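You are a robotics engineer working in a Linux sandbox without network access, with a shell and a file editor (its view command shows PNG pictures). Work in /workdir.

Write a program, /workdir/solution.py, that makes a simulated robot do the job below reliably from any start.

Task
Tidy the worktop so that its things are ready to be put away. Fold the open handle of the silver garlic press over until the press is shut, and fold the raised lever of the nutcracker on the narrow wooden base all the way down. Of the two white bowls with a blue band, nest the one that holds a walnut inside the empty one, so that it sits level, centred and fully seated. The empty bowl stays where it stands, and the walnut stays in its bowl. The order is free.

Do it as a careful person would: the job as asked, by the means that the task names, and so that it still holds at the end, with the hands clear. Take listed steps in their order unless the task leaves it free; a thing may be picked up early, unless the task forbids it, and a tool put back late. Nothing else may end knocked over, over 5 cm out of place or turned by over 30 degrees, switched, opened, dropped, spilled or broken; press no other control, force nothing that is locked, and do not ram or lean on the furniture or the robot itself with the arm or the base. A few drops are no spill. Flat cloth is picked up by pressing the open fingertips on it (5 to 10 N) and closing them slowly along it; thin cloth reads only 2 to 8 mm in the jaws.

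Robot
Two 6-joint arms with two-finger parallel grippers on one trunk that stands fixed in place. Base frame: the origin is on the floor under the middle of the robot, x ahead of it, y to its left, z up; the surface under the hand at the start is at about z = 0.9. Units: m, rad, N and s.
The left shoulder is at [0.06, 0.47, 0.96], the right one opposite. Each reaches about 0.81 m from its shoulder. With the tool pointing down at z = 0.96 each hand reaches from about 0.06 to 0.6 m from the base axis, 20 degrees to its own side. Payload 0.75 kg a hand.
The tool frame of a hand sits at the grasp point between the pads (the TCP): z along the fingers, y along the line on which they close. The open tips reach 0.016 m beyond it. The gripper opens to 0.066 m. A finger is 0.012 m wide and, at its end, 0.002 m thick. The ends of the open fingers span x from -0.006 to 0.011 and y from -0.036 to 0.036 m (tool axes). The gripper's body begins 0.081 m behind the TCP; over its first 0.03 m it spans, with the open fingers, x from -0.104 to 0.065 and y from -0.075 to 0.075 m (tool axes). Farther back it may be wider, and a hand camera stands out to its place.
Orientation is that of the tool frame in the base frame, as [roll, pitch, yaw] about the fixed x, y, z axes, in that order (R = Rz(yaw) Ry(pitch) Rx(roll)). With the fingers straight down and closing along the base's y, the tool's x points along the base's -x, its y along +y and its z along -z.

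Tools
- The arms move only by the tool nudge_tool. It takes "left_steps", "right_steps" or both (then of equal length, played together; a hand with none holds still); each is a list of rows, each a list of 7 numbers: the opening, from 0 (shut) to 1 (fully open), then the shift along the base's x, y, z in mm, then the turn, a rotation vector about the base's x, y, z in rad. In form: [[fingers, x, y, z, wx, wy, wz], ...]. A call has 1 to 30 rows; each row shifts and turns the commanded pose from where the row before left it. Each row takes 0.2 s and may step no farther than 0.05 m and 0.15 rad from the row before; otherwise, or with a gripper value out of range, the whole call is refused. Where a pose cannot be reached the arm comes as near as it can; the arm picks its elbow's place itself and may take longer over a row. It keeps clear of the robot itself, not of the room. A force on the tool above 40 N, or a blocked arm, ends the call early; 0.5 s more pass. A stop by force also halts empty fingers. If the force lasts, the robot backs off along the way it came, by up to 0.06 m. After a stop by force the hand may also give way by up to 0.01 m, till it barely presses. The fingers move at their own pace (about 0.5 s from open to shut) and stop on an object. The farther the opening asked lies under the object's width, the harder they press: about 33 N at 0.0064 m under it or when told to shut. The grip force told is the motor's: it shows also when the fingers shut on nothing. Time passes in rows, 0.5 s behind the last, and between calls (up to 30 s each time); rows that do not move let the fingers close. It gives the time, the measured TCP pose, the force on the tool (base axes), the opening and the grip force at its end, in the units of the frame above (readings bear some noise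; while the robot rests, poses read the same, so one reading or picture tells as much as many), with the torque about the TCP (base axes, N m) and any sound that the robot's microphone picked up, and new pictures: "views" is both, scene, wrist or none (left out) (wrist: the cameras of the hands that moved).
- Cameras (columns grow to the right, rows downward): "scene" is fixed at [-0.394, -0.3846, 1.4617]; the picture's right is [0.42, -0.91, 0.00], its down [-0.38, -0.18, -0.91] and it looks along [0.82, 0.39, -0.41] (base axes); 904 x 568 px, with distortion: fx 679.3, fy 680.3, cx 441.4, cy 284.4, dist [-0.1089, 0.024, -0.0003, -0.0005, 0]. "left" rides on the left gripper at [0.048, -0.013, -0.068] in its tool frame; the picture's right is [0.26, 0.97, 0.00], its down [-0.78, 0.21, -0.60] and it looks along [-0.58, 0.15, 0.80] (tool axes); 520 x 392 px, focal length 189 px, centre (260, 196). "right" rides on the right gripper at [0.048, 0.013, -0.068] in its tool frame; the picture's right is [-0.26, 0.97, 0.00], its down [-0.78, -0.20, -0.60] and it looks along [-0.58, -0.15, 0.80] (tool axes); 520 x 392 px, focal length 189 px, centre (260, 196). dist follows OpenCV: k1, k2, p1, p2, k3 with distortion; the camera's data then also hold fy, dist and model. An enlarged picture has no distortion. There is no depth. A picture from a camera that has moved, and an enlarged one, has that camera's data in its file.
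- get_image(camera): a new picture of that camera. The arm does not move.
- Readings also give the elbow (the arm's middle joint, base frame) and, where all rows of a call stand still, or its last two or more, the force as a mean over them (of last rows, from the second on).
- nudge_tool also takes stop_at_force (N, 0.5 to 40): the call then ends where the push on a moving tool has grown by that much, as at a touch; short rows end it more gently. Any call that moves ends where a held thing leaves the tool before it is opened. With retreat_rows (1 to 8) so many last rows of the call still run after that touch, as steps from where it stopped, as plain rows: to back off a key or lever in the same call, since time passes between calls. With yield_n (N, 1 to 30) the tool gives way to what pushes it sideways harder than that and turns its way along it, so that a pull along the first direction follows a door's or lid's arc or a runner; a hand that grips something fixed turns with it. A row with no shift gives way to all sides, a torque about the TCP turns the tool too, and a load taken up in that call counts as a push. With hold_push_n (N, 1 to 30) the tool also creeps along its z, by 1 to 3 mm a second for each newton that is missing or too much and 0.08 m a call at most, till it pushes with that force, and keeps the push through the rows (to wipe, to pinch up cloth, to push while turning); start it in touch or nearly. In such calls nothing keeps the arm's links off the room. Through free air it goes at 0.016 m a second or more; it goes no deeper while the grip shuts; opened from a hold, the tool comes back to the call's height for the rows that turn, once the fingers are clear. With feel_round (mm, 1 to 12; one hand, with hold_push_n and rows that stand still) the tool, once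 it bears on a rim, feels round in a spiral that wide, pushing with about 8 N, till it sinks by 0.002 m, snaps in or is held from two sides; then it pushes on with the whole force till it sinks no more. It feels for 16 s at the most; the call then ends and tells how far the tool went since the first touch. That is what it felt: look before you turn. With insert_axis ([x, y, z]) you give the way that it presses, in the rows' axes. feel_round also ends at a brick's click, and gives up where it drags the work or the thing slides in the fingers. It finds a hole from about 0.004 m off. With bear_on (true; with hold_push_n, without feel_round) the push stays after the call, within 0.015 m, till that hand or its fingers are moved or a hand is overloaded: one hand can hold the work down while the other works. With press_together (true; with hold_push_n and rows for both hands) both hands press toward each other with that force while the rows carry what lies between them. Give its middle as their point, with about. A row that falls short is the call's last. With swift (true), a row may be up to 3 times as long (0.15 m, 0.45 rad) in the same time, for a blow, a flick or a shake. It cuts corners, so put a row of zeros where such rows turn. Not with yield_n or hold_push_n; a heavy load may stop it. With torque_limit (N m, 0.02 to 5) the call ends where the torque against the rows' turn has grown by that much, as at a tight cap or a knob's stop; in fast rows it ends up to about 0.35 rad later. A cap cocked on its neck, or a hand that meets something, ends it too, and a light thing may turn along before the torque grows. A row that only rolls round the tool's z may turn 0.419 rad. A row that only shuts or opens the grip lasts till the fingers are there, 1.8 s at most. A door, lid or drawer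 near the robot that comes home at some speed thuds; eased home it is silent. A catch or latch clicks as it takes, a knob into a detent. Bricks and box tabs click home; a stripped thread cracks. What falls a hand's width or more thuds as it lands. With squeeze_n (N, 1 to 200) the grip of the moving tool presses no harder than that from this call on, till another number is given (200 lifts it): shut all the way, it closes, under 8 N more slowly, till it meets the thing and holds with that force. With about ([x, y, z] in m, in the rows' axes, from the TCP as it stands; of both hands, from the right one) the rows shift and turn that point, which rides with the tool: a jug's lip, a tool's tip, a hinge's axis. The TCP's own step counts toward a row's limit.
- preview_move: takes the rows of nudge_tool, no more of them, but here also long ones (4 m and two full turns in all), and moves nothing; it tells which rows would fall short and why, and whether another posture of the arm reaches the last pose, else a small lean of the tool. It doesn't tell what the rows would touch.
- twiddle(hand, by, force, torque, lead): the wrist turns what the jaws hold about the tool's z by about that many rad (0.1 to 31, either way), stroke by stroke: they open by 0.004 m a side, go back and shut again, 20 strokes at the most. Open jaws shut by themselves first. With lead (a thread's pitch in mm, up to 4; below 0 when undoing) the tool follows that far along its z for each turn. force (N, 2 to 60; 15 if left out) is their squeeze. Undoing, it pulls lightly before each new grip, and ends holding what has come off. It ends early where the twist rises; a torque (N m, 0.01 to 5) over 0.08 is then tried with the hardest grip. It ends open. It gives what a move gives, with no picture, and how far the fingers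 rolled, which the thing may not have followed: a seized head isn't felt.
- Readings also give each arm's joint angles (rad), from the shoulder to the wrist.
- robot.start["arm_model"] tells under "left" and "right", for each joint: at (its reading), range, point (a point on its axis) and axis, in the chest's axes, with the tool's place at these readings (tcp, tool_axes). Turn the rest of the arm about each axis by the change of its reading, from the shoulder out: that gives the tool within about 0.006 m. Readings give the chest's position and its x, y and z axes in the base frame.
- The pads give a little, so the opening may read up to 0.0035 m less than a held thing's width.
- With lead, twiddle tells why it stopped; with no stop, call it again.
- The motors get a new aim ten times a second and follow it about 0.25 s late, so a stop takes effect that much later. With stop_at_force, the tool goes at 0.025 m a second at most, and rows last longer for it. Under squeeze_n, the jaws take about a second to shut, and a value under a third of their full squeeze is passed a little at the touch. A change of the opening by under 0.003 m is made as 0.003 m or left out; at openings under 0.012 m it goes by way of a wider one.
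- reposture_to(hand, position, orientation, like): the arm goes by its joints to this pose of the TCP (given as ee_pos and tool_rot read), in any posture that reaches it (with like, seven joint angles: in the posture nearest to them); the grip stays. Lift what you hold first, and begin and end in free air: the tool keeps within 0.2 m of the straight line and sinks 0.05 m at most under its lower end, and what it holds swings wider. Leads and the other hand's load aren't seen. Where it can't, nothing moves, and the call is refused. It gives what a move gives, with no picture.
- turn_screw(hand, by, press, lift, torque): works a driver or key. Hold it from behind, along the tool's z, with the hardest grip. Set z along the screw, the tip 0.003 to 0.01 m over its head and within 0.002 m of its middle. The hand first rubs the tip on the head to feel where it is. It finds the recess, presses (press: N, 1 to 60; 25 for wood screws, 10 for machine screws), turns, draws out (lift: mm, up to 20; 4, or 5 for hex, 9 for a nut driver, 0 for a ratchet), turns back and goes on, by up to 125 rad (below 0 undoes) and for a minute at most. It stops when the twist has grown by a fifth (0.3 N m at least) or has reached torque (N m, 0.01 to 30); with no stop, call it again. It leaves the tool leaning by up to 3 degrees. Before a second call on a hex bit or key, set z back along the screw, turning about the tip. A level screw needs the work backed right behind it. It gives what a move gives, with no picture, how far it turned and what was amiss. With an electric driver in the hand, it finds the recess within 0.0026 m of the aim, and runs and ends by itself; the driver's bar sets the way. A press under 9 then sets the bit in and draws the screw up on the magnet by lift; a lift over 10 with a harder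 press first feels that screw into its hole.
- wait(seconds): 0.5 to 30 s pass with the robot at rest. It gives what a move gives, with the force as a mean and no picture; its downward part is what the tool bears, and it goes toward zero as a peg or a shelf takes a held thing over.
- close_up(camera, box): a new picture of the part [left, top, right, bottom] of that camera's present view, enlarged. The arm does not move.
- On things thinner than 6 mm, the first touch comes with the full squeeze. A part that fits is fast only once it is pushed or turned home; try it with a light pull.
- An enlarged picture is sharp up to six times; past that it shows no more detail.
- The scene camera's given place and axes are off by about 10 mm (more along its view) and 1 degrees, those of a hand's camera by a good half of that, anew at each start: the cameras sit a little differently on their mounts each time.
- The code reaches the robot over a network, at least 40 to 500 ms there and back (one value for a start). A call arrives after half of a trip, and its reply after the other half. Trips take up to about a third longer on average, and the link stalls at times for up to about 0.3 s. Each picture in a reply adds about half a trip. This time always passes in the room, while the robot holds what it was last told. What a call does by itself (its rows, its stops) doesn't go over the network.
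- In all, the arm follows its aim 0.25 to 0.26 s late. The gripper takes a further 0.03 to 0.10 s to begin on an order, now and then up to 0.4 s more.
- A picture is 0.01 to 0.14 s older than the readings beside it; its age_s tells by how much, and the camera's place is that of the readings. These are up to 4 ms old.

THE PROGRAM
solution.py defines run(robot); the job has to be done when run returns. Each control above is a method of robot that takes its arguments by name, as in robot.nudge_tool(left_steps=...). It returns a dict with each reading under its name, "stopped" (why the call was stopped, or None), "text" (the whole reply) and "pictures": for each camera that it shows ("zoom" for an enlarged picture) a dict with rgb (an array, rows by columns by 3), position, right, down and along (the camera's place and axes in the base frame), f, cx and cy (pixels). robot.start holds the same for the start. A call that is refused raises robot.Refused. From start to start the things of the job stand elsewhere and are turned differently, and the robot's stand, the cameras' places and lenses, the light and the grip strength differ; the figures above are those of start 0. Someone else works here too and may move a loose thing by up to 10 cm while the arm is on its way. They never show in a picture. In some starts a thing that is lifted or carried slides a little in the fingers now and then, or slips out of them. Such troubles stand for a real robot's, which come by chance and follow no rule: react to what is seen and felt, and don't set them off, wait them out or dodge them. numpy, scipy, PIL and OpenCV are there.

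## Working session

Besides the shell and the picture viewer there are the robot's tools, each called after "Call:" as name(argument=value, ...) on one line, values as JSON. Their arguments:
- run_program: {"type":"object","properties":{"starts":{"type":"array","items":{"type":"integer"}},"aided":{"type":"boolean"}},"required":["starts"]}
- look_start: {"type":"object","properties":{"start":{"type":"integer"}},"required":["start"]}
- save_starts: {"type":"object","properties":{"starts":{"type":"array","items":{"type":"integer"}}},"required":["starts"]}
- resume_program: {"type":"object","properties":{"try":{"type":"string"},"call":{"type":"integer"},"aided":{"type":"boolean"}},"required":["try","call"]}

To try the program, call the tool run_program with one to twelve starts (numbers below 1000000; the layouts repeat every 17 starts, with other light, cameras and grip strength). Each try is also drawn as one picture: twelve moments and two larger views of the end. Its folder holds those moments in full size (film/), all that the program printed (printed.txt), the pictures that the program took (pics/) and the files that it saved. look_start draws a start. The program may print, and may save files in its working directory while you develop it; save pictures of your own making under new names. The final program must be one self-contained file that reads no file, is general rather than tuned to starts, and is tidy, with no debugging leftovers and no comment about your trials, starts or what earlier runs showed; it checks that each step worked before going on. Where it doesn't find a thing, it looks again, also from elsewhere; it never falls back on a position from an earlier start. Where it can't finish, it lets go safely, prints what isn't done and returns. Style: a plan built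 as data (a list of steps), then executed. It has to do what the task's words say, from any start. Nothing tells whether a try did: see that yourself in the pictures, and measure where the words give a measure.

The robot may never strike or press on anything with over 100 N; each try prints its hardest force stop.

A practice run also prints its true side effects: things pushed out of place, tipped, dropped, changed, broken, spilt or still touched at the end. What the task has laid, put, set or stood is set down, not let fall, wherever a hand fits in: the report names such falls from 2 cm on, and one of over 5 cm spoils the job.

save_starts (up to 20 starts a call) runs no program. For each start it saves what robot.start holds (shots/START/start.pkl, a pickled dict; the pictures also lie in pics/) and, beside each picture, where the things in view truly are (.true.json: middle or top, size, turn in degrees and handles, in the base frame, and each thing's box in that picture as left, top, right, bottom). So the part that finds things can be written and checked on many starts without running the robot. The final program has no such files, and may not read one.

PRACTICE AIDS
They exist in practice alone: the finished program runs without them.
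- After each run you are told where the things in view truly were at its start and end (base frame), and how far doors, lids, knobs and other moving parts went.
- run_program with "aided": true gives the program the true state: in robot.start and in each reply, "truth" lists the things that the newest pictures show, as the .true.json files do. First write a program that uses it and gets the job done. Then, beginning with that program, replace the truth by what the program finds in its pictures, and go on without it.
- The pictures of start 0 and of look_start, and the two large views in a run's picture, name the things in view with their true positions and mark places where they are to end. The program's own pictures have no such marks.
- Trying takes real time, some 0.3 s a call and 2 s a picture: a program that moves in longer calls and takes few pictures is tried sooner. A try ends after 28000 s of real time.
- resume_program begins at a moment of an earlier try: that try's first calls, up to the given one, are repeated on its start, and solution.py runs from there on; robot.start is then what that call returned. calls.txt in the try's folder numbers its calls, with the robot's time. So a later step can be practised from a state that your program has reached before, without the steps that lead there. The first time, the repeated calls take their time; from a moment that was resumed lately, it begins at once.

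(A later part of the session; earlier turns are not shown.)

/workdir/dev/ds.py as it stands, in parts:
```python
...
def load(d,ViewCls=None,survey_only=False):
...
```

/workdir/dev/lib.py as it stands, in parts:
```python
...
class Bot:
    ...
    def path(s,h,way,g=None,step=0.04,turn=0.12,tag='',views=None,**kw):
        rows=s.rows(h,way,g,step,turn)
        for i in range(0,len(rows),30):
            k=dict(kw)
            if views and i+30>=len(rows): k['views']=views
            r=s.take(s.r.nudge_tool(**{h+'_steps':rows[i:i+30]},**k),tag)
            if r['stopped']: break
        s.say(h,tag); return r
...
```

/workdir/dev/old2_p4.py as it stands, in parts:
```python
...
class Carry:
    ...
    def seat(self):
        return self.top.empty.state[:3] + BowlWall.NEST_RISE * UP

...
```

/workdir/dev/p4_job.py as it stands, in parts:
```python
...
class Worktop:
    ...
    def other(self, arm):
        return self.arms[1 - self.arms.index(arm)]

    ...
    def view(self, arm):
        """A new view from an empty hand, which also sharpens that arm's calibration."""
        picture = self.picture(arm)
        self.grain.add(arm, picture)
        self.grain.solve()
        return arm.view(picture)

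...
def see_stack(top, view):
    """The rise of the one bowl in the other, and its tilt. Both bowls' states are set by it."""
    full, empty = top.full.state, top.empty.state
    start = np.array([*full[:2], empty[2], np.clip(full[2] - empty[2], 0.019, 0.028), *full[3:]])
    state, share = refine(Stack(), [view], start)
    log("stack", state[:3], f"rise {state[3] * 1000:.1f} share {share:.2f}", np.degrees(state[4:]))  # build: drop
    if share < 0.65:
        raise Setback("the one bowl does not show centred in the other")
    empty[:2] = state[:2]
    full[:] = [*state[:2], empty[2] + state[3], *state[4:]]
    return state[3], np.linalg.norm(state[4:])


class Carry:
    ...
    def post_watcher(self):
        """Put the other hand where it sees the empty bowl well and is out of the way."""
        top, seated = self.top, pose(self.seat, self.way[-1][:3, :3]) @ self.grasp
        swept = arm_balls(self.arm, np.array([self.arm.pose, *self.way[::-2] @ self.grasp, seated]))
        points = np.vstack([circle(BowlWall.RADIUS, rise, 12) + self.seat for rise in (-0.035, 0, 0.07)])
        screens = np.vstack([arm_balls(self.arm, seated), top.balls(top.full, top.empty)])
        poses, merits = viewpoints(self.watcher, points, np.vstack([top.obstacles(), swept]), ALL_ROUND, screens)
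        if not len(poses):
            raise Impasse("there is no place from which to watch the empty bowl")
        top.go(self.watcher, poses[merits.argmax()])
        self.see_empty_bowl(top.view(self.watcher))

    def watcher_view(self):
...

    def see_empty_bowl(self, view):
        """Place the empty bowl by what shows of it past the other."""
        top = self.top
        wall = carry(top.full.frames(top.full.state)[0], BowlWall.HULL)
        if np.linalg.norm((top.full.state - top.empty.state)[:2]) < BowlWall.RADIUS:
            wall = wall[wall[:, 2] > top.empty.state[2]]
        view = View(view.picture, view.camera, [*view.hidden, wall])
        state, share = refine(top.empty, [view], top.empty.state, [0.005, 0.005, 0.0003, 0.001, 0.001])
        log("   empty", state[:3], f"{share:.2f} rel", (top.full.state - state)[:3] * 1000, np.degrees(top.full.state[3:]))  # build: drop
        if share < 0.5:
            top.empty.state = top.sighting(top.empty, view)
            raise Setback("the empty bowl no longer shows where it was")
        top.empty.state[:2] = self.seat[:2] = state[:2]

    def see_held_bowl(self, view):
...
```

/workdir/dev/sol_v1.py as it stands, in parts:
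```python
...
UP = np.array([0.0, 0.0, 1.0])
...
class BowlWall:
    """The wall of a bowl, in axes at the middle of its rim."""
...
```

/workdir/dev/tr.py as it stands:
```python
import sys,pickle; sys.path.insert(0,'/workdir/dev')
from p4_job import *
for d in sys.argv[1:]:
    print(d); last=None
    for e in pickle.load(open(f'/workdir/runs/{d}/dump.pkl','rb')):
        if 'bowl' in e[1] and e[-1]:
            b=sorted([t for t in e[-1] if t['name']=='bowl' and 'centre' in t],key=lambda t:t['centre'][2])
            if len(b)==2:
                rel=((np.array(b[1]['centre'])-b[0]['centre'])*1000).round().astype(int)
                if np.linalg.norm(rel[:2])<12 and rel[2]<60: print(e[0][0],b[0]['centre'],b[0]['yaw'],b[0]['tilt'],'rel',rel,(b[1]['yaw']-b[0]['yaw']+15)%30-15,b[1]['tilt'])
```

Call:
run_program(starts=[141,122,125], aided=true)

```text
start 141: the program ran to its end; ended at 387 s after 208 calls; force stops 0; side effects: none; picture: runs/019_start141/film.png
truly, at the start (base frame, m): garlic press handle middle [0.39, 0.077, 0.966], turned to 150.0 degrees (shut 0.0, open 150.0); nutcracker lever middle [0.608, -0.227, 1.105], turned to -79.9 degrees (shut -80.0, open 7.0); bowl middle [0.327, -0.162, 0.935], turned -90.0 degrees; bowl top [0.5, -0.008, 0.904], turned -162.0 degrees; coffee mill crank middle [0.61, -0.402, 1.103], turned to 0.0 degrees (shut 0.0, open 360.0); garlic press middle [0.39, 0.222, 0.914], turned -90.0 degrees; sponge middle [0.43, -0.73, 0.916]; walnut middle [0.326, -0.173, 0.918], turned -91.0 degrees; kitchen scale tare button middle [0.564, -0.645, 0.919], slid to -0.0 (shut 0.0, open 0.002); lever nutcracker middle [0.53, -0.227, 0.936], turned -90.0 degrees; coffee mill middle [0.68, -0.39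, 0.99], turned -80.0 degrees; orange half middle [0.615, 0.665, 0.931], turned -50.0 degrees; coffee mill drawer middle [0.67, -0.392, 0.929], slid to 0.0 (shut 0.0, open 0.075); kitchen scale middle [0.65, -0.59, 0.909], turned -90.0 degrees
truly, at the end (base frame, m): garlic press handle middle [0.388, 0.208, 0.931], turned to -0.0 degrees (shut 0.0, open 150.0); nutcracker lever middle [0.489, -0.227, 0.945], turned to 7.0 degrees (shut -80.0, open 7.0); bowl middle [0.504, -0.005, 0.954], turned -104.0 degrees; coffee mill crank middle [0.61, -0.402, 1.103], turned to 0.0 degrees (shut 0.0, open 360.0); garlic press middle [0.387, 0.222, 0.914], turned -86.0 degrees; sponge middle [0.43, -0.73, 0.916]; kitchen scale tare button middle [0.564, -0.645, 0.919], slid to -0.0 (shut 0.0, open 0.002); lever nutcracker middle [0.53, -0.227, 0.936], turned -90.0 degrees; coffee mill middle [0.68, -0.39, 0.99], turned -80.0 degrees; coffee mill drawer middle [0.67, -0.392, 0.929], slid to 0.0 (shut 0.0, open 0.075); kitchen scale middle [0.65, -0.59, 0.909], turned -90.0 degrees; orange half middle [0.615, 0.665, 0.931], turned -50.0 degrees
truly, parts that move: garlic press handle turns from 0 (shut) to 150 (open) degrees: 150 at the start, -0 to 150 on the way, -0 at the end; nutcracker lever turns from -80 (shut) to 7 (open) degrees: -79.9 at the start, -79.9 to 7 on the way, 7 at the end; coffee mill crank turns from 0 (shut) to 360 (open) degrees: 0 at the start, 0 to 0 on the way, 0 at the end; kitchen scale tare button slides from 0 (shut) to 2 (open) mm: -0 at the start, -0 to -0 on the way, -0 at the end; coffee mill drawer slides from 0 (shut) to 75 (open) mm: 0 at the start, 0 to 0 on the way, 0 at the end; pepper mill top turns from 0 (shut) to 360 (open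) degrees: -0 at the start, -0 to -0 on the way, -0 at the end

start 122: the program ran to its end; ended at 424 s after 241 calls; force stops 0; side effects: none; picture: runs/019_start122/film.png
truly, at the start (base frame, m): garlic press handle middle [0.39, 0.0, 0.966], turned to 150.0 degrees (shut 0.0, open 150.0); nutcracker lever middle [0.608, -0.304, 1.105], turned to -79.9 degrees (shut -80.0, open 7.0); bowl middle [0.327, -0.239, 0.935], turned -90.0 degrees; coffee mill crank middle [0.61, -0.502, 1.103], turned to 0.0 degrees (shut 0.0, open 360.0); walnut middle [0.326, -0.25, 0.918], turned -91.0 degrees; lever nutcracker middle [0.53, -0.304, 0.936], turned -90.0 degrees; orange half middle [0.615, 0.588, 0.931], turned -50.0 degrees; coffee mill middle [0.68, -0.49, 0.99], turned -80.0 degrees; garlic press middle [0.39, 0.145, 0.914], turned -90.0 degrees; small beech board middle [0.615, 0.636, 0.906], turned -87.0 degrees; coffee mill drawer middle [0.67, -0.492, 0.929], slid to 0.0 (shut 0.0, open 0.075); orange half middle [0.615, 0.684, 0.931], turned -90.0 degrees; kitchen scale tare button middle [0.564, -0.745, 0.919], slid to -0.0 (shut 0.0, open 0.002)
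truly, at the end (base frame, m): garlic press handle middle [0.388, 0.131, 0.931], turned to -0.0 degrees (shut 0.0, open 150.0); nutcracker lever middle [0.489, -0.304, 0.945], turned to 7.0 degrees (shut -80.0, open 7.0); bowl middle [0.509, 0.05, 0.953], turned -127.0 degrees; coffee mill crank middle [0.61, -0.502, 1.103], turned to 0.0 degrees (shut 0.0, open 360.0); lever nutcracker middle [0.53, -0.304, 0.936], turned -90.0 degrees; garlic press middle [0.387, 0.145, 0.914], turned -86.0 degrees; coffee mill middle [0.68, -0.49, 0.99], turned -80.0 degrees; coffee mill drawer middle [0.67, -0.492, 0.929], slid to 0.0 (shut 0.0, open 0.075)
truly, parts that move: garlic press handle turns from 0 (shut) to 150 (open) degrees: 150 at the start, -0 to 150 on the way, -0 at the end; nutcracker lever turns from -80 (shut) to 7 (open) degrees: -79.9 at the start, -79.9 to 7 on the way, 7 at the end; coffee mill crank turns from 0 (shut) to 360 (open) degrees: 0 at the start, 0 to 0 on the way, 0 at the end; coffee mill drawer slides from 0 (shut) to 75 (open) mm: 0 at the start, 0 to 0 on the way, 0 at the end; kitchen scale tare button slides from 0 (shut) to 2 (open) mm: -0 at the start, -0 to -0 on the way, -0 at the end; pepper mill top turns from 0 (shut) to 360 (open) degrees: -0 at the start, -0 to -0 on the way, -0 at the end; citrus press lever turns from -75 (shut) to 8 (open) degrees: -74.9 at the start, -74.9 to -74.9 on the way, -74.9 at the end

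start 125: the program ran to its end; ended at 365 s after 220 calls; force stops 0; side effects: none; picture: runs/019_start125/film.png
truly, at the start (base frame, m): garlic press handle middle [0.44, 0.155, 0.966], turned to 150.0 degrees (shut 0.0, open 150.0); nutcracker lever middle [0.658, -0.149, 1.105], turned to -79.9 degrees (shut -80.0, open 7.0); bowl middle [0.377, -0.084, 0.935], turned -90.0 degrees; garlic press middle [0.44, 0.3, 0.914], turned -90.0 degrees; sponge middle [0.48, -0.68, 0.916]; coffee mill crank middle [0.66, -0.352, 1.103], turned to 0.0 degrees (shut 0.0, open 360.0)
truly, at the end (base frame, m): garlic press handle middle [0.44, 0.286, 0.931], turned to -0.0 degrees (shut 0.0, open 150.0); nutcracker lever middle [0.539, -0.149, 0.945], turned to 7.0 degrees (shut -80.0, open 7.0); bowl middle [0.599, 0.136, 0.953], turned -75.0 degrees; garlic press middle [0.439, 0.3, 0.914], turned -89.0 degrees; sponge middle [0.48, -0.68, 0.916]; coffee mill crank middle [0.66, -0.352, 1.103], turned to 0.0 degrees (shut 0.0, open 360.0); kitchen scale tare button middle [0.614, -0.595, 0.919], slid to -0.0 (shut 0.0, open 0.002)
truly, parts that move: garlic press handle turns from 0 (shut) to 150 (open) degrees: 150 at the start, -0 to 150 on the way, -0 at the end; nutcracker lever turns from -80 (shut) to 7 (open) degrees: -79.9 at the start, -79.9 to 7 on the way, 7 at the end; coffee mill crank turns from 0 (shut) to 360 (open) degrees: 0 at the start, 0 to 0 on the way, 0 at the end; top linen drawer slides from 0 (shut) to 400 (open) mm: 0 at the start, 0 to 0 on the way, 0 at the end; kitchen scale tare button slides from 0 (shut) to 2 (open) mm: -0 at the start, -0 to -0 on the way, -0 at the end; coffee mill drawer slides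 from 0 (shut) to 75 (open) mm: 0 at the start, 0 to 0 on the way, 0 at the end; pepper mill top turns from 0 (shut) to 360 (open) degrees: -0 at the start, -0 to -0 on the way, -0 at the end; salt mill top turns from 0 (shut) to 360 (open) degrees: -0 at the start, -0 to -0 on the way, -0 at the end
```

```bash
cd /workdir; cp dev/sol.py dev/sol_v1.py; for d in runs/019*; do echo $d; grep -v "score\|   empty\|watch\|walnut \[" $d/log.txt | cut -c1-120 | grep -v "confirm bowl"; done; python3 dev/tr.py 019_start141 019_start122 019_start125
```

```text
runs/019_start122
[60s #26] angle nutcracker 80.40798777485631
[60s #26] right [ 0.589  0.641 -0.492] [ 0.135  0.642 -0.754] [array([1.   , 0.024, 0.026, 0.009])]
[74s #29] confirm nutcracker share 0.80 moved 0.6
[83s #35] confirm nutcracker share 0.54 moved 0.8
[138s #64] angle nutcracker -7.515255015404314
[149s #67] angle garlic press 150.2230065293783
[149s #67] left [ 0.762 -0.42  -0.492] [ 0.766 -0.007 -0.643] [array([1.   , 0.023, 0.054, 0.179])]
[164s #70] confirm garlic press share 0.81 moved 0.7
[172s #76] confirm garlic press share 0.64 moved 4.3
[249s #119] angle garlic press 1.4373860107219691
[258s #122] right [array([0.915, 0.035, 0.033, 0.047]), array([201., -30.])]
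[285s #134] width 0.0051
[340s #184] stack [0.512 0.039 0.969] rise 27.5 share 0.91 [ 0.555 -2.266]
[340s #184] twist [ 0.352 10.5  ]
[344s #187] width 0.0046
[367s #207] stack [0.513 0.043 0.969] rise 28.4 share 0.94 [ 1.346 -2.138]
[367s #207] twist [10.794 -8.5  ]
[372s #210] width 0.0042
[397s #231] stack [0.512 0.048 0.969] rise 18.8 share 0.90 [-0.403 -0.651]
[418s #240] stack [0.512 0.049 0.97 ] rise 18.6 share 0.93 [-0.018 -0.507]
[424s #241] cpu 35.169813759
runs/019_start125
[58s #26] angle nutcracker 80.55674990905383
[58s #26] right [ 0.707  0.657 -0.262] [ 0.12   0.645 -0.754] [array([0.541, 0.024, 0.026, 0.004])]
[71s #29] confirm nutcracker share 0.83 moved 1.1
[78s #35] confirm nutcracker share 0.64 moved 0.9
[130s #64] angle nutcracker -7.133855166850518
[141s #67] angle garlic press 149.82055998962343
[141s #67] left [ 0.762  0.33  -0.557] [ 0.765  0.12  -0.633] [array([0.854, 0.022, 0.023, 0.194])]
[156s #70] confirm garlic press share 0.74 moved 1.7
[164s #76] confirm garlic press share 0.54 moved 2.0
[232s #119] angle garlic press 1.184120377062428
[241s #122] left [array([1.   , 0.046, 0.044, 0.046]), array([187.,   0.])]
[272s #137] width 0.005
[318s #186] stack [0.592 0.149 0.972] rise 23.3 share 0.98 [-0.145 -0.088]
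[318s #186] twist [-0.462  4.5  ]
[324s #191] width 0.0041
[344s #211] stack [0.592 0.148 0.971] rise 17.5 share 0.98 [-0.15  -0.325]
[360s #219] stack [0.593 0.145 0.969] rise 18.1 share 0.93 [-0.393 -0.164]
[365s #220] cpu 32.665663613999996
runs/019_start141
[63s #26] angle nutcracker 80.1459439262223
[63s #26] right [ 0.662  0.644 -0.383] [ 0.132  0.643 -0.754] [array([1.   , 0.024, 0.025, 0.007])]
[76s #29] confirm nutcracker share 0.77 moved 0.9
[85s #35] confirm nutcracker share 0.51 moved 1.1
[144s #65] angle nutcracker -7.038025853754837
[158s #69] angle garlic press 149.3027866767677
[158s #69] left [ 0.769 -0.314 -0.557] [ 0.766  0.007 -0.643] [array([1.   , 0.024, 0.027, 0.188])]
[172s #72] confirm garlic press share 0.71 moved 2.8
[181s #78] confirm garlic press share 0.63 moved 2.9
[255s #119] angle garlic press 1.2043059803631342
[265s #122] right [array([0.925, 0.047, 0.045, 0.047]), array([277.,   0.])]
[288s #133] width 0.0058
[335s #176] stack [0.507 0.004 0.97 ] rise 29.4 share 0.97 [ 1.432 -0.609]
[335s #176] twist [  0.074 -14.5  ]
[340s #179] width 0.0055
[364s #199] stack [0.509 0.003 0.97 ] rise 19.7 share 0.95 [ 0.225 -0.442]
[381s #207] stack [0.508 0.003 0.971] rise 19.0 share 0.94 [ 0.528 -0.61 ]
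[387s #208] cpu 36.733185227
019_start141
w [0.5, -0.008, 0.935] -162.0 0 rel [ 2 -2 46] 14.0 3
w [0.5, -0.008, 0.935] -162.0 0 rel [ 0  2 40] 14.0 1
w [0.502, -0.004, 0.935] -162.0 0 rel [ 1  0 28] 14.0 3
w [0.502, -0.006, 0.935] -161.0 0 rel [-1 -2 50] -4.0 1
w [0.502, -0.006, 0.935] -161.0 0 rel [ 2  0 47] -4.0 1
w [0.502, -0.006, 0.935] -161.0 0 rel [ 1  0 39] -4.0 1
w [0.504, -0.006, 0.935] -165.0 0 rel [ 0  1 19] 1.0 1
l [0.504, -0.006, 0.935] -165.0 0 rel [ 0  1 19] 1.0 1
019_start122
w [0.507, 0.038, 0.935] -104.0 0 rel [ 0  1 51] 11.0 1
w [0.507, 0.038, 0.935] -104.0 0 rel [ 0  3 41] 11.0 0
w [0.509, 0.042, 0.935] -103.0 0 rel [ 0  0 27] 10.0 2
w [0.51, 0.044, 0.935] -97.0 0 rel [-5  2 49] -13.0 7
w [0.51, 0.044, 0.935] -97.0 0 rel [ 1  1 48] -12.0 0
w [0.51, 0.044, 0.935] -97.0 0 rel [ 0  2 42] -12.0 1
w [0.51, 0.045, 0.935] -98.0 0 rel [ 0  0 28] -11.0 2
w [0.51, 0.048, 0.935] -100.0 0 rel [-1  3 47] 4.0 3
w [0.51, 0.048, 0.935] -100.0 0 rel [ 1  3 58] 4.0 1
w [0.51, 0.048, 0.935] -100.0 0 rel [-4  2 44] 4.0 1
w [0.509, 0.05, 0.935] -97.0 0 rel [ 0  0 18] 0.0 1
l [0.509, 0.05, 0.935] -97.0 0 rel [ 0  0 18] 0.0 1
019_start125
w [0.598, 0.138, 0.935] 167.0 0 rel [-1 -2 58] -8.0 0
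w [0.598, 0.138, 0.935] 167.0 0 rel [-1  1 51] -7.0 1
w [0.598, 0.138, 0.935] 167.0 0 rel [-1 -1 44] -8.0 0
w [0.598, 0.137, 0.935] 166.0 0 rel [ 0  0 24] -6.0 0
w [0.598, 0.137, 0.935] 166.0 0 rel [ 3  0 51] -1.0 1
w [0.598, 0.137, 0.935] 166.0 0 rel [-2  1 52] 0.0 1
w [0.598, 0.137, 0.935] 166.0 0 rel [-1  0 44] -1.0 1
w [0.598, 0.136, 0.935] 165.0 0 rel [ 1  0 18] 0.0 0
l [0.598, 0.136, 0.935] 165.0 0 rel [ 1  0 18] 0.0 0
```

```bash
cd /workdir && python3 - <<'EOF'
s=open('/workdir/dev/p4_job.py').read()
s=s.replace("        self.see_empty_bowl(top.view(self.watcher))\n","        self.see_empty_bowl(top.view(self.watcher), height_spread=0.003)\n")
s=s.replace('''    def see_empty_bowl(self, view):
        """Place the empty bowl by what shows of it past the other."""''','''    def see_empty_bowl(self, view, height_spread=1e-6):
        """Place the empty bowl by what shows of it past the other."""''')
s=s.replace("[0.005, 0.005, 0.0003, 0.001, 0.001])","[0.005, 0.005, height_spread, 0.001, 0.001])")
s=s.replace("        top.empty.state[:2] = self.seat[:2] = state[:2]\n","        top.empty.state, self.seat = np.append(state[:3], [0, 0]), state[:3] + BowlWall.NEST_RISE * UP\n")
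s=s.replace('''    empty[:2] = state[:2]
    full[:] = [*state[:2], empty[2] + state[3], *state[4:]]
''','''    top.empty.state = np.append(state[:3], [0, 0])
    top.full.state = np.append(state[:3] + state[3] * UP, state[4:])
''')
open('/workdir/dev/p4_job.py','w').write(s)
EOF
cat > dev/sum.py <<'EOF'
import sys,pickle,re,glob; sys.path.insert(0,'/workdir/dev')
from p4_job import *
for d in sorted(sum((glob.glob(f'/workdir/runs/{a}*') for a in sys.argv[1:]),[])):
    L=open(d+'/log.txt').read()
    f=lambda p:re.findall(p,L)
    low=[]
    for e in pickle.load(open(d+'/dump.pkl','rb')):
        if e[-1]:
            b=sorted([t for t in e[-1] if t['name']=='bowl' and 'centre' in t],key=lambda t:t['centre'][2])
            if len(b)==2 and b[1]['centre'][2]>.95: low.append(b[0]['centre'])
    est=np.array([[float(v) for v in m.split()] for m in f(r'(?:   empty|stack) \[([^\]]*)\]')])
    mv=np.linalg.norm((np.array(low[-1])-low[0]) if low else (est[-1]-est[0])[:2])*1000 if len(est) else -1
    print(d[-8:],'ang',[round(float(a)) for a in f(r'angle \D*?(-?[\d.]+)')],'conf',' '.join(a[1:]+'/'+b for a,b in f(r'confirm .* share (\S+) moved (\S+)')),'w',f(r'width 0.00?(\d+)'),'rise',f(r'rise (\S+)'),'moved %.0f'%mv,'nut',f(r'walnut \[.*\] (\S{1,4})')[-1:],'stops',len(f('STOPPED')),'setbacks',len(f('SETBACK')))
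EOF
python3 dev/sum.py 019
```

```text
start122 ang [80, -8, 150, 1] conf .80/0.6 .54/0.8 .81/0.7 .64/4.3 .66/0.8 .53/1.4 w ['51', '46', '42'] rise ['27.5', '28.4', '18.8', '18.6'] moved 12 nut ['0.51'] stops 0 setbacks 0
start125 ang [81, -7, 150, 1] conf .83/1.1 .64/0.9 .74/1.7 .54/2.0 .00/2.2 .85/2.3 w ['5', '41'] rise ['23.3', '17.5', '18.1'] moved 2 nut ['0.49'] stops 0 setbacks 0
start141 ang [80, -7, 149, 1] conf .77/0.9 .51/1.1 .71/2.8 .63/2.9 .00/1.0 .90/1.3 w ['58', '55'] rise ['29.4', '19.7', '19.0'] moved 4 nut ['0.45'] stops 0 setbacks 0
```

Call:
run_program(starts=[136,138,140,144,145,147,148,150], aided=true)

```text
start 136: the program ran to its end; ended at 380 s after 205 calls; force stops 0; side effects: none; picture: runs/020_start136/film.png
truly, at the start (base frame, m): garlic press handle middle [0.351, -0.066, 0.966], turned to 150.0 degrees (shut 0.0, open 150.0); nutcracker lever middle [0.569, -0.37, 1.105], turned to -79.9 degrees (shut -80.0, open 7.0); bowl middle [0.287, -0.305, 0.935], turned -90.0 degrees; walnut middle [0.286, -0.316, 0.918], turned -91.0 degrees; lever nutcracker middle [0.491, -0.37, 0.936], turned -90.0 degrees; coffee mill crank middle [0.61, -0.602, 1.103], turned to 0.0 degrees (shut 0.0, open 360.0); orange half middle [0.576, 0.522, 0.931], turned -50.0 degrees; small beech board middle [0.576, 0.57, 0.906], turned -87.0 degrees; orange half middle [0.576, 0.618, 0.931], turned -90.0 degrees; coffee mill middle [0.68, -0.59, 0.99], turned -80.0 degrees
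truly, at the end (base frame, m): garlic press handle middle [0.348, 0.065, 0.931], turned to -0.0 degrees (shut 0.0, open 150.0); nutcracker lever middle [0.45, -0.37, 0.945], turned to 7.0 degrees (shut -80.0, open 7.0); bowl middle [0.632, -0.1, 0.953], turned -42.0 degrees; lever nutcracker middle [0.491, -0.37, 0.936], turned -90.0 degrees; coffee mill crank middle [0.61, -0.602, 1.103], turned to 0.0 degrees (shut 0.0, open 360.0); coffee mill middle [0.68, -0.59, 0.99], turned -80.0 degrees
truly, parts that move: garlic press handle turns from 0 (shut) to 150 (open) degrees: 150 at the start, -0 to 150 on the way, -0 at the end; nutcracker lever turns from -80 (shut) to 7 (open) degrees: -79.9 at the start, -79.9 to 7 on the way, 7 at the end; coffee mill crank turns from 0 (shut) to 360 (open) degrees: 0 at the start, 0 to 0 on the way, 0 at the end; citrus press lever turns from -75 (shut) to 8 (open) degrees: -74.9 at the start, -74.9 to -74.9 on the way, -74.9 at the end; coffee mill drawer slides from 0 (shut) to 75 (open) mm: 0 at the start, 0 to 0 on the way, 0 at the end; top linen drawer slides from 0 (shut) to 400 (open) mm: 0 at the start, 0 to 0 on the way, 0 at the end

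start 138: the program ran to its end; ended at 505 s after 241 calls; force stops 0; side effects: none; picture: runs/020_start138/film.png
truly, at the start (base frame, m): garlic press handle middle [0.44, 0.047, 0.966], turned to 150.0 degrees (shut 0.0, open 150.0); nutcracker lever middle [0.658, -0.257, 1.105], turned to -79.9 degrees (shut -80.0, open 7.0); bowl middle [0.377, -0.192, 0.935], turned -90.0 degrees; coffee mill crank middle [0.66, -0.452, 1.103], turned to 0.0 degrees (shut 0.0, open 360.0); walnut middle [0.376, -0.203, 0.918], turned -91.0 degrees; garlic press middle [0.44, 0.192, 0.914], turned -90.0 degrees; sponge middle [0.48, -0.78, 0.916]; lever nutcracker middle [0.58, -0.257, 0.936], turned -90.0 degrees
truly, at the end (base frame, m): garlic press handle middle [0.437, 0.178, 0.931], turned to -0.0 degrees (shut 0.0, open 150.0); nutcracker lever middle [0.539, -0.257, 0.945], turned to 7.0 degrees (shut -80.0, open 7.0); bowl middle [0.662, -0.042, 0.953], turned -103.0 degrees; coffee mill crank middle [0.66, -0.452, 1.103], turned to 0.0 degrees (shut 0.0, open 360.0); sponge middle [0.48, -0.78, 0.916]; garlic press middle [0.436, 0.191, 0.914], turned -84.0 degrees; lever nutcracker middle [0.58, -0.257, 0.936], turned -90.0 degrees; kitchen scale tare button middle [0.614, -0.695, 0.919], slid to -0.0 (shut 0.0, open 0.002)
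truly, parts that move: garlic press handle turns from 0 (shut) to 150 (open) degrees: 150 at the start, -0 to 150 on the way, -0 at the end; nutcracker lever turns from -80 (shut) to 7 (open) degrees: -79.9 at the start, -79.9 to 7 on the way, 7 at the end; coffee mill crank turns from 0 (shut) to 360 (open) degrees: 0 at the start, 0 to 0 on the way, 0 at the end; top linen drawer slides from 0 (shut) to 400 (open) mm: 0 at the start, 0 to 0 on the way, 0 at the end; coffee mill drawer slides from 0 (shut) to 75 (open) mm: 0 at the start, 0 to 0 on the way, 0 at the end; kitchen scale tare button slides from 0 (shut) to 2 (open) mm: -0 at the start, -0 to -0 on the way, -0 at the end; pepper mill top turns from 0 (shut) to 360 (open) degrees: -0 at the start, -0 to -0 on the way, -0 at the end
Setback in shutting the garlic press: the garlic press is not where it was
Not done: seeing the walnut in its bowl

start 140: the program ran to its end; ended at 382 s after 219 calls; force stops 0; side effects: none; picture: runs/020_start140/film.png
truly, at the start (base frame, m): garlic press handle middle [0.44, 0.027, 0.966], turned to 150.0 degrees (shut 0.0, open 150.0); nutcracker lever middle [0.658, -0.277, 1.105], turned to -79.9 degrees (shut -80.0, open 7.0); bowl middle [0.377, -0.212, 0.935], turned -90.0 degrees; bowl top [0.638, -0.104, 0.904], turned -108.0 degrees; walnut middle [0.376, -0.223, 0.918], turned -91.0 degrees; coffee mill crank middle [0.66, -0.452, 1.103], turned to 0.0 degrees (shut 0.0, open 360.0); lever nutcracker middle [0.58, -0.277, 0.936], turned -90.0 degrees; garlic press middle [0.44, 0.172, 0.914], turned -90.0 degrees; sponge middle [0.48, -0.78, 0.916]
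truly, at the end (base frame, m): garlic press handle middle [0.438, 0.158, 0.931], turned to -0.0 degrees (shut 0.0, open 150.0); nutcracker lever middle [0.539, -0.277, 0.945], turned to 7.0 degrees (shut -80.0, open 7.0); bowl middle [0.638, -0.103, 0.953], turned -106.0 degrees; coffee mill crank middle [0.66, -0.452, 1.103], turned to 0.0 degrees (shut 0.0, open 360.0); sponge middle [0.48, -0.78, 0.916]; lever nutcracker middle [0.58, -0.277, 0.936], turned -90.0 degrees; garlic press middle [0.437, 0.171, 0.914], turned -85.0 degrees; kitchen scale tare button middle [0.614, -0.695, 0.919], slid to -0.0 (shut 0.0, open 0.002); orange half middle [0.665, 0.615, 0.931], turned -50.0 degrees
truly, parts that move: garlic press handle turns from 0 (shut) to 150 (open) degrees: 150 at the start, -0 to 150 on the way, -0 at the end; nutcracker lever turns from -80 (shut) to 7 (open) degrees: -79.9 at the start, -79.9 to 7 on the way, 7 at the end; coffee mill crank turns from 0 (shut) to 360 (open) degrees: 0 at the start, 0 to 0 on the way, 0 at the end; top linen drawer slides from 0 (shut) to 400 (open) mm: 0 at the start, 0 to 0 on the way, 0 at the end; coffee mill drawer slides from 0 (shut) to 75 (open) mm: 0 at the start, 0 to 0 on the way, 0 at the end; pepper mill top turns from 0 (shut) to 360 (open) degrees: -0 at the start, -0 to -0 on the way, -0 at the end; salt mill top turns from 0 (shut) to 360 (open) degrees: -0 at the start, -0 to -0 on the way, -0 at the end; middle linen drawer slides from 0 (shut) to 400 (open) mm: 0 at the start, 0 to 0 on the way, 0 at the end
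Setback in shutting the garlic press: the garlic press is not where it was

start 144: the program ran to its end; ended at 310 s after 187 calls; force stops 0; side effects: none; picture: runs/020_start144/film.png
truly, at the start (base frame, m): garlic press handle middle [0.39, 0.084, 0.966], turned to 150.0 degrees (shut 0.0, open 150.0); nutcracker lever middle [0.608, -0.22, 1.105], turned to -79.9 degrees (shut -80.0, open 7.0); bowl middle [0.327, -0.155, 0.935], turned -90.0 degrees; coffee mill crank middle [0.61, -0.402, 1.103], turned to 0.0 degrees (shut 0.0, open 360.0); garlic press middle [0.39, 0.229, 0.914], turned -90.0 degrees; sponge middle [0.43, -0.73, 0.916]; walnut middle [0.326, -0.166, 0.918], turned -91.0 degrees; kitchen scale tare button middle [0.564, -0.645, 0.919], slid to -0.0 (shut 0.0, open 0.002); lever nutcracker middle [0.53, -0.22, 0.936], turned -90.0 degrees; coffee mill middle [0.68, -0.39, 0.99], turned -80.0 degrees; orange half middle [0.615, 0.672, 0.931], turned -50.0 degrees; coffee mill drawer middle [0.67, -0.392, 0.929], slid to 0.0 (shut 0.0, open 0.075); kitchen scale middle [0.65, -0.59, 0.909], turned -90.0 degrees
truly, at the end (base frame, m): garlic press handle middle [0.389, 0.215, 0.931], turned to -0.0 degrees (shut 0.0, open 150.0); nutcracker lever middle [0.489, -0.22, 0.945], turned to 7.0 degrees (shut -80.0, open 7.0); bowl middle [0.51, -0.025, 0.953], turned -86.0 degrees; coffee mill crank middle [0.61, -0.402, 1.103], turned to 0.0 degrees (shut 0.0, open 360.0); garlic press middle [0.388, 0.229, 0.914], turned -87.0 degrees; sponge middle [0.43, -0.73, 0.916]; kitchen scale tare button middle [0.564, -0.645, 0.919], slid to -0.0 (shut 0.0, open 0.002); lever nutcracker middle [0.53, -0.22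, 0.936], turned -90.0 degrees; coffee mill middle [0.68, -0.39, 0.99], turned -80.0 degrees; coffee mill drawer middle [0.67, -0.392, 0.929], slid to 0.0 (shut 0.0, open 0.075); kitchen scale middle [0.65, -0.59, 0.909], turned -90.0 degrees
truly, parts that move: garlic press handle turns from 0 (shut) to 150 (open) degrees: 150 at the start, -0 to 150 on the way, -0 at the end; nutcracker lever turns from -80 (shut) to 7 (open) degrees: -79.9 at the start, -79.9 to 7 on the way, 7 at the end; coffee mill crank turns from 0 (shut) to 360 (open) degrees: 0 at the start, 0 to 0 on the way, 0 at the end; kitchen scale tare button slides from 0 (shut) to 2 (open) mm: -0 at the start, -0 to -0 on the way, -0 at the end; coffee mill drawer slides from 0 (shut) to 75 (open) mm: 0 at the start, 0 to 0 on the way, 0 at the end; pepper mill top turns from 0 (shut) to 360 (open) degrees: -0 at the start, -0 to -0 on the way, -0 at the end

start 145: the program ran to its end; ended at 369 s after 237 calls; force stops 0; side effects: none; picture: runs/020_start145/film.png
truly, at the start (base frame, m): garlic press handle middle [0.372, 0.134, 0.966], turned to 150.0 degrees (shut 0.0, open 150.0); nutcracker lever middle [0.59, -0.17, 1.105], turned to -79.9 degrees (shut -80.0, open 7.0); bowl middle [0.309, -0.105, 0.935], turned -90.0 degrees; coffee mill crank middle [0.61, -0.402, 1.103], turned to 0.0 degrees (shut 0.0, open 360.0); garlic press middle [0.372, 0.279, 0.914], turned -90.0 degrees; sponge middle [0.43, -0.73, 0.916]; kitchen scale tare button middle [0.564, -0.645, 0.919], slid to -0.0 (shut 0.0, open 0.002); coffee mill middle [0.68, -0.39, 0.99], turned -80.0 degrees; coffee mill drawer middle [0.67, -0.392, 0.929], slid to 0.0 (shut 0.0, open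 0.075); lever nutcracker middle [0.512, -0.17, 0.936], turned -90.0 degrees; kitchen scale middle [0.65, -0.59, 0.909], turned -90.0 degrees
truly, at the end (base frame, m): garlic press handle middle [0.372, 0.265, 0.931], turned to -0.0 degrees (shut 0.0, open 150.0); nutcracker lever middle [0.471, -0.17, 0.945], turned to 7.0 degrees (shut -80.0, open 7.0); bowl middle [0.648, 0.064, 0.953], turned -103.0 degrees; coffee mill crank middle [0.61, -0.402, 1.103], turned to 0.0 degrees (shut 0.0, open 360.0); garlic press middle [0.372, 0.279, 0.914], turned -89.0 degrees; sponge middle [0.43, -0.73, 0.916]; kitchen scale tare button middle [0.564, -0.645, 0.919], slid to -0.0 (shut 0.0, open 0.002); coffee mill middle [0.68, -0.39, 0.99], turned -80.0 degrees; coffee mill drawer middle [0.67, -0.392, 0.929], slid to 0.0 (shut 0.0, open 0.075); lever nutcracker middle [0.512, -0.17, 0.936], turned -90.0 degrees; kitchen scale middle [0.65, -0.59, 0.909], turned -90.0 degrees
truly, parts that move: garlic press handle turns from 0 (shut) to 150 (open) degrees: 150 at the start, -0 to 150 on the way, -0 at the end; nutcracker lever turns from -80 (shut) to 7 (open) degrees: -79.9 at the start, -79.9 to 7 on the way, 7 at the end; coffee mill crank turns from 0 (shut) to 360 (open) degrees: 0 at the start, 0 to 0 on the way, 0 at the end; kitchen scale tare button slides from 0 (shut) to 2 (open) mm: -0 at the start, -0 to -0 on the way, -0 at the end; coffee mill drawer slides from 0 (shut) to 75 (open) mm: 0 at the start, 0 to 0 on the way, 0 at the end

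start 147: the program ran to its end; ended at 342 s after 194 calls; force stops 0; side effects: none; picture: runs/020_start147/film.png
truly, at the start (base frame, m): garlic press handle middle [0.39, -0.007, 0.966], turned to 150.0 degrees (shut 0.0, open 150.0); nutcracker lever middle [0.608, -0.311, 1.105], turned to -79.9 degrees (shut -80.0, open 7.0); bowl middle [0.327, -0.246, 0.935], turned -90.0 degrees; coffee mill crank middle [0.61, -0.502, 1.103], turned to 0.0 degrees (shut 0.0, open 360.0); walnut middle [0.326, -0.257, 0.918], turned -91.0 degrees; lever nutcracker middle [0.53, -0.311, 0.936], turned -90.0 degrees; orange half middle [0.615, 0.581, 0.931], turned -50.0 degrees; coffee mill middle [0.68, -0.49, 0.99], turned -80.0 degrees; small beech board middle [0.615, 0.629, 0.906], turned -87.0 degrees; garlic press middle [0.39, 0.138, 0.914], turned -90.0 degrees; coffee mill drawer middle [0.67, -0.492, 0.929], slid to 0.0 (shut 0.0, open 0.075); orange half middle [0.615, 0.677, 0.931], turned -90.0 degrees
truly, at the end (base frame, m): garlic press handle middle [0.387, 0.124, 0.931], turned to -0.0 degrees (shut 0.0, open 150.0); nutcracker lever middle [0.489, -0.311, 0.945], turned to 7.0 degrees (shut -80.0, open 7.0); bowl middle [0.62, -0.095, 0.954], turned -48.0 degrees; coffee mill crank middle [0.61, -0.502, 1.103], turned to 0.0 degrees (shut 0.0, open 360.0); lever nutcracker middle [0.53, -0.311, 0.936], turned -90.0 degrees; coffee mill middle [0.68, -0.49, 0.99], turned -80.0 degrees; coffee mill drawer middle [0.67, -0.492, 0.929], slid to 0.0 (shut 0.0, open 0.075); garlic press middle [0.386, 0.138, 0.914], turned -85.0 degrees; kitchen scale tare button middle [0.564, -0.745, 0.919], slid to -0.0 (shut 0.0,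 open 0.002)
truly, parts that move: garlic press handle turns from 0 (shut) to 150 (open) degrees: 150 at the start, -0 to 150 on the way, -0 at the end; nutcracker lever turns from -80 (shut) to 7 (open) degrees: -79.9 at the start, -79.9 to 7 on the way, 7 at the end; coffee mill crank turns from 0 (shut) to 360 (open) degrees: 0 at the start, 0 to 0 on the way, 0 at the end; coffee mill drawer slides from 0 (shut) to 75 (open) mm: 0 at the start, 0 to 0 on the way, 0 at the end; kitchen scale tare button slides from 0 (shut) to 2 (open) mm: -0 at the start, -0 to -0 on the way, -0 at the end; pepper mill top turns from 0 (shut) to 360 (open) degrees: -0 at the start, -0 to -0 on the way, -0 at the end

start 148: the program ran to its end; ended at 484 s after 280 calls; force stops 0; side effects: none; picture: runs/020_start148/film.png
truly, at the start (base frame, m): garlic press handle middle [0.39, 0.086, 0.966], turned to 150.0 degrees (shut 0.0, open 150.0); nutcracker lever middle [0.608, -0.218, 1.105], turned to -79.9 degrees (shut -80.0, open 7.0); bowl middle [0.327, -0.153, 0.935], turned -90.0 degrees; coffee mill crank middle [0.61, -0.402, 1.103], turned to 0.0 degrees (shut 0.0, open 360.0); garlic press middle [0.39, 0.231, 0.914], turned -90.0 degrees; sponge middle [0.43, -0.73, 0.916]; walnut middle [0.326, -0.164, 0.918], turned -91.0 degrees; kitchen scale tare button middle [0.564, -0.645, 0.919], slid to -0.0 (shut 0.0, open 0.002); lever nutcracker middle [0.53, -0.218, 0.936], turned -90.0 degrees; coffee mill middle [0.68, -0.39, 0.99], turned -80.0 degrees; coffee mill drawer middle [0.67, -0.392, 0.929], slid to 0.0 (shut 0.0, open 0.075); orange half middle [0.615, 0.674, 0.931], turned -50.0 degrees; kitchen scale middle [0.65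, -0.59, 0.909], turned -90.0 degrees
truly, at the end (base frame, m): garlic press handle middle [0.368, 0.216, 0.931], turned to -0.0 degrees (shut 0.0, open 150.0); nutcracker lever middle [0.489, -0.218, 0.945], turned to 7.0 degrees (shut -80.0, open 7.0); bowl middle [0.574, 0.131, 0.953], turned -75.0 degrees; coffee mill crank middle [0.61, -0.402, 1.103], turned to 0.0 degrees (shut 0.0, open 360.0); sponge middle [0.43, -0.73, 0.916]; garlic press middle [0.365, 0.23, 0.914], turned -80.0 degrees; kitchen scale tare button middle [0.564, -0.645, 0.919], slid to -0.0 (shut 0.0, open 0.002); lever nutcracker middle [0.53, -0.218, 0.936], turned -90.0 degrees; coffee mill middle [0.68, -0.39, 0.99], turned -80.0 degrees; kitchen scale middle [0.65, -0.59, 0.909], turned -90.0 degrees; coffee mill drawer middle [0.67, -0.392, 0.929], slid to 0.0 (shut 0.0, open 0.075); washing-up liquid bottle flip cap middle [0.629, -0.79, 1.107], turned to -0.0 degrees (shut 0.0, open 140.0)
truly, parts that move: garlic press handle turns from 0 (shut) to 150 (open) degrees: 150 at the start, -0 to 150 on the way, -0 at the end; nutcracker lever turns from -80 (shut) to 7 (open) degrees: -79.9 at the start, -79.9 to 7 on the way, 7 at the end; coffee mill crank turns from 0 (shut) to 360 (open) degrees: 0 at the start, 0 to 0 on the way, 0 at the end; kitchen scale tare button slides from 0 (shut) to 2 (open) mm: -0 at the start, -0 to -0 on the way, -0 at the end; coffee mill drawer slides from 0 (shut) to 75 (open) mm: 0 at the start, 0 to 0 on the way, 0 at the end; pepper mill top turns from 0 (shut) to 360 (open) degrees: -0 at the start, -0 to -0 on the way, -0 at the end; salt mill top turns from 0 (shut) to 360 (open) degrees: -0 at the start, -0 to -0 on the way, -0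 at the end; top linen drawer slides from 0 (shut) to 400 (open) mm: 0 at the start, 0 to 0 on the way, 0 at the end
Setback in shutting the garlic press: the garlic press is not where it was

start 150: the program ran to its end; ended at 363 s after 199 calls; force stops 0; side effects: none; picture: runs/020_start150/film.png
truly, at the start (base frame, m): garlic press handle middle [0.421, 0.084, 0.966], turned to 150.0 degrees (shut 0.0, open 150.0); nutcracker lever middle [0.639, -0.22, 1.105], turned to -79.9 degrees (shut -80.0, open 7.0); bowl middle [0.358, -0.155, 0.935], turned -90.0 degrees; coffee mill crank middle [0.66, -0.452, 1.103], turned to 0.0 degrees (shut 0.0, open 360.0); garlic press middle [0.421, 0.229, 0.914], turned -90.0 degrees; walnut middle [0.357, -0.166, 0.918], turned -91.0 degrees; sponge middle [0.48, -0.78, 0.916]; lever nutcracker middle [0.561, -0.22, 0.936], turned -90.0 degrees
truly, at the end (base frame, m): garlic press handle middle [0.421, 0.215, 0.931], turned to -0.0 degrees (shut 0.0, open 150.0); nutcracker lever middle [0.52, -0.22, 0.945], turned to 7.0 degrees (shut -80.0, open 7.0); bowl middle [0.611, 0.15, 0.953], turned -72.0 degrees; coffee mill crank middle [0.66, -0.452, 1.103], turned to 0.0 degrees (shut 0.0, open 360.0); garlic press middle [0.42, 0.229, 0.914], turned -88.0 degrees; sponge middle [0.48, -0.78, 0.916]; lever nutcracker middle [0.561, -0.22, 0.936], turned -90.0 degrees
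truly, parts that move: garlic press handle turns from 0 (shut) to 150 (open) degrees: 150 at the start, -0 to 150 on the way, -0 at the end; nutcracker lever turns from -80 (shut) to 7 (open) degrees: -79.9 at the start, -79.9 to 7 on the way, 7 at the end; coffee mill crank turns from 0 (shut) to 360 (open) degrees: 0 at the start, 0 to 0 on the way, 0 at the end; top linen drawer slides from 0 (shut) to 400 (open) mm: 0 at the start, 0 to 0 on the way, 0 at the end; coffee mill drawer slides from 0 (shut) to 75 (open) mm: 0 at the start, 0 to 0 on the way, 0 at the end; pepper mill top turns from 0 (shut) to 360 (open) degrees: -0 at the start, -0 to -0 on the way, -0 at the end; citrus press lever turns from -75 (shut) to 8 (open) degrees: -74.9 at the start, -74.9 to -74.9 on the way, -74.9 at the end
```

```bash
cd /workdir && ls && python3 dev/sum.py 020; ls -d */ | head -50; wc -l dev/p*.py
```

```text
dev
m.png
m0.png
m1.png
m2.png
pics
runs
shots
solution.py
start0
start136 ang [80, -7, 150, -4] conf .73/0.5 .57/0.8 .75/2.8 .61/4.0 .98/0.7 .82/0.5 w ['5'] rise ['18.7', '18.5'] moved 1 nut ['0.42'] stops 0 setbacks 0
start138 ang [81, -8, 150, 1] conf .77/0.5 .58/1.0 .77/1.4 .48/2.5 .98/0.5 .74/0.9 w ['54'] rise ['18.5', '18.0'] moved 3 nut ['0.11'] stops 0 setbacks 1
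start140 ang [81, -7, 150, 1] conf .82/1.4 .51/1.6 .78/1.6 .43/2.0 .00/0.6 .79/1.0 w ['46'] rise ['18.0', '18.4'] moved 1 nut ['0.17'] stops 0 setbacks 1
start144 ang [80, -7, 151, 1] conf .83/1.1 .56/1.6 .84/0.8 .54/1.2 .00/0.8 .97/1.1 w ['59'] rise ['18.6', '18.0'] moved 1 nut ['0.40'] stops 0 setbacks 0
start145 ang [80, -7, 151, 1] conf .74/0.6 .58/1.2 .72/2.4 .79/2.1 .94/1.0 .82/1.8 w ['66', '63', '63'] rise ['25.9', '27.1', '18.4', '18.1'] moved 2 nut ['0.45'] stops 0 setbacks 0
start147 ang [80, -7, 150, 1] conf .83/0.6 .54/0.7 .78/0.7 .52/3.2 .00/0.3 .91/0.6 w ['46'] rise ['19.2', '18.5'] moved 3 nut ['0.41'] stops 0 setbacks 0
start148 ang [80, -8, 150, 33, 0] conf .77/1.1 .57/1.9 .75/1.6 .55/3.2 .39/0.7 .26/4.3 .96/3.8 .57/3.2 w ['34', '36'] rise ['27.4', '17.5', '18.1'] moved 6 nut ['0.34'] stops 0 setbacks 1
start150 ang [81, -8, 154, 1] conf .76/1.3 .55/0.3 .74/5.5 .22/3.3 .79/1.4 .59/2.6 w ['35'] rise ['17.9', '18.1'] moved 0 nut ['0.54'] stops 0 setbacks 0
dev/
pics/
runs/
shots/
start0/
  499 dev/p1_core.py
  297 dev/p2_see.py
  132 dev/p3_move.py
  589 dev/p4_job.py
   23 dev/plans.py
 1540 total
```

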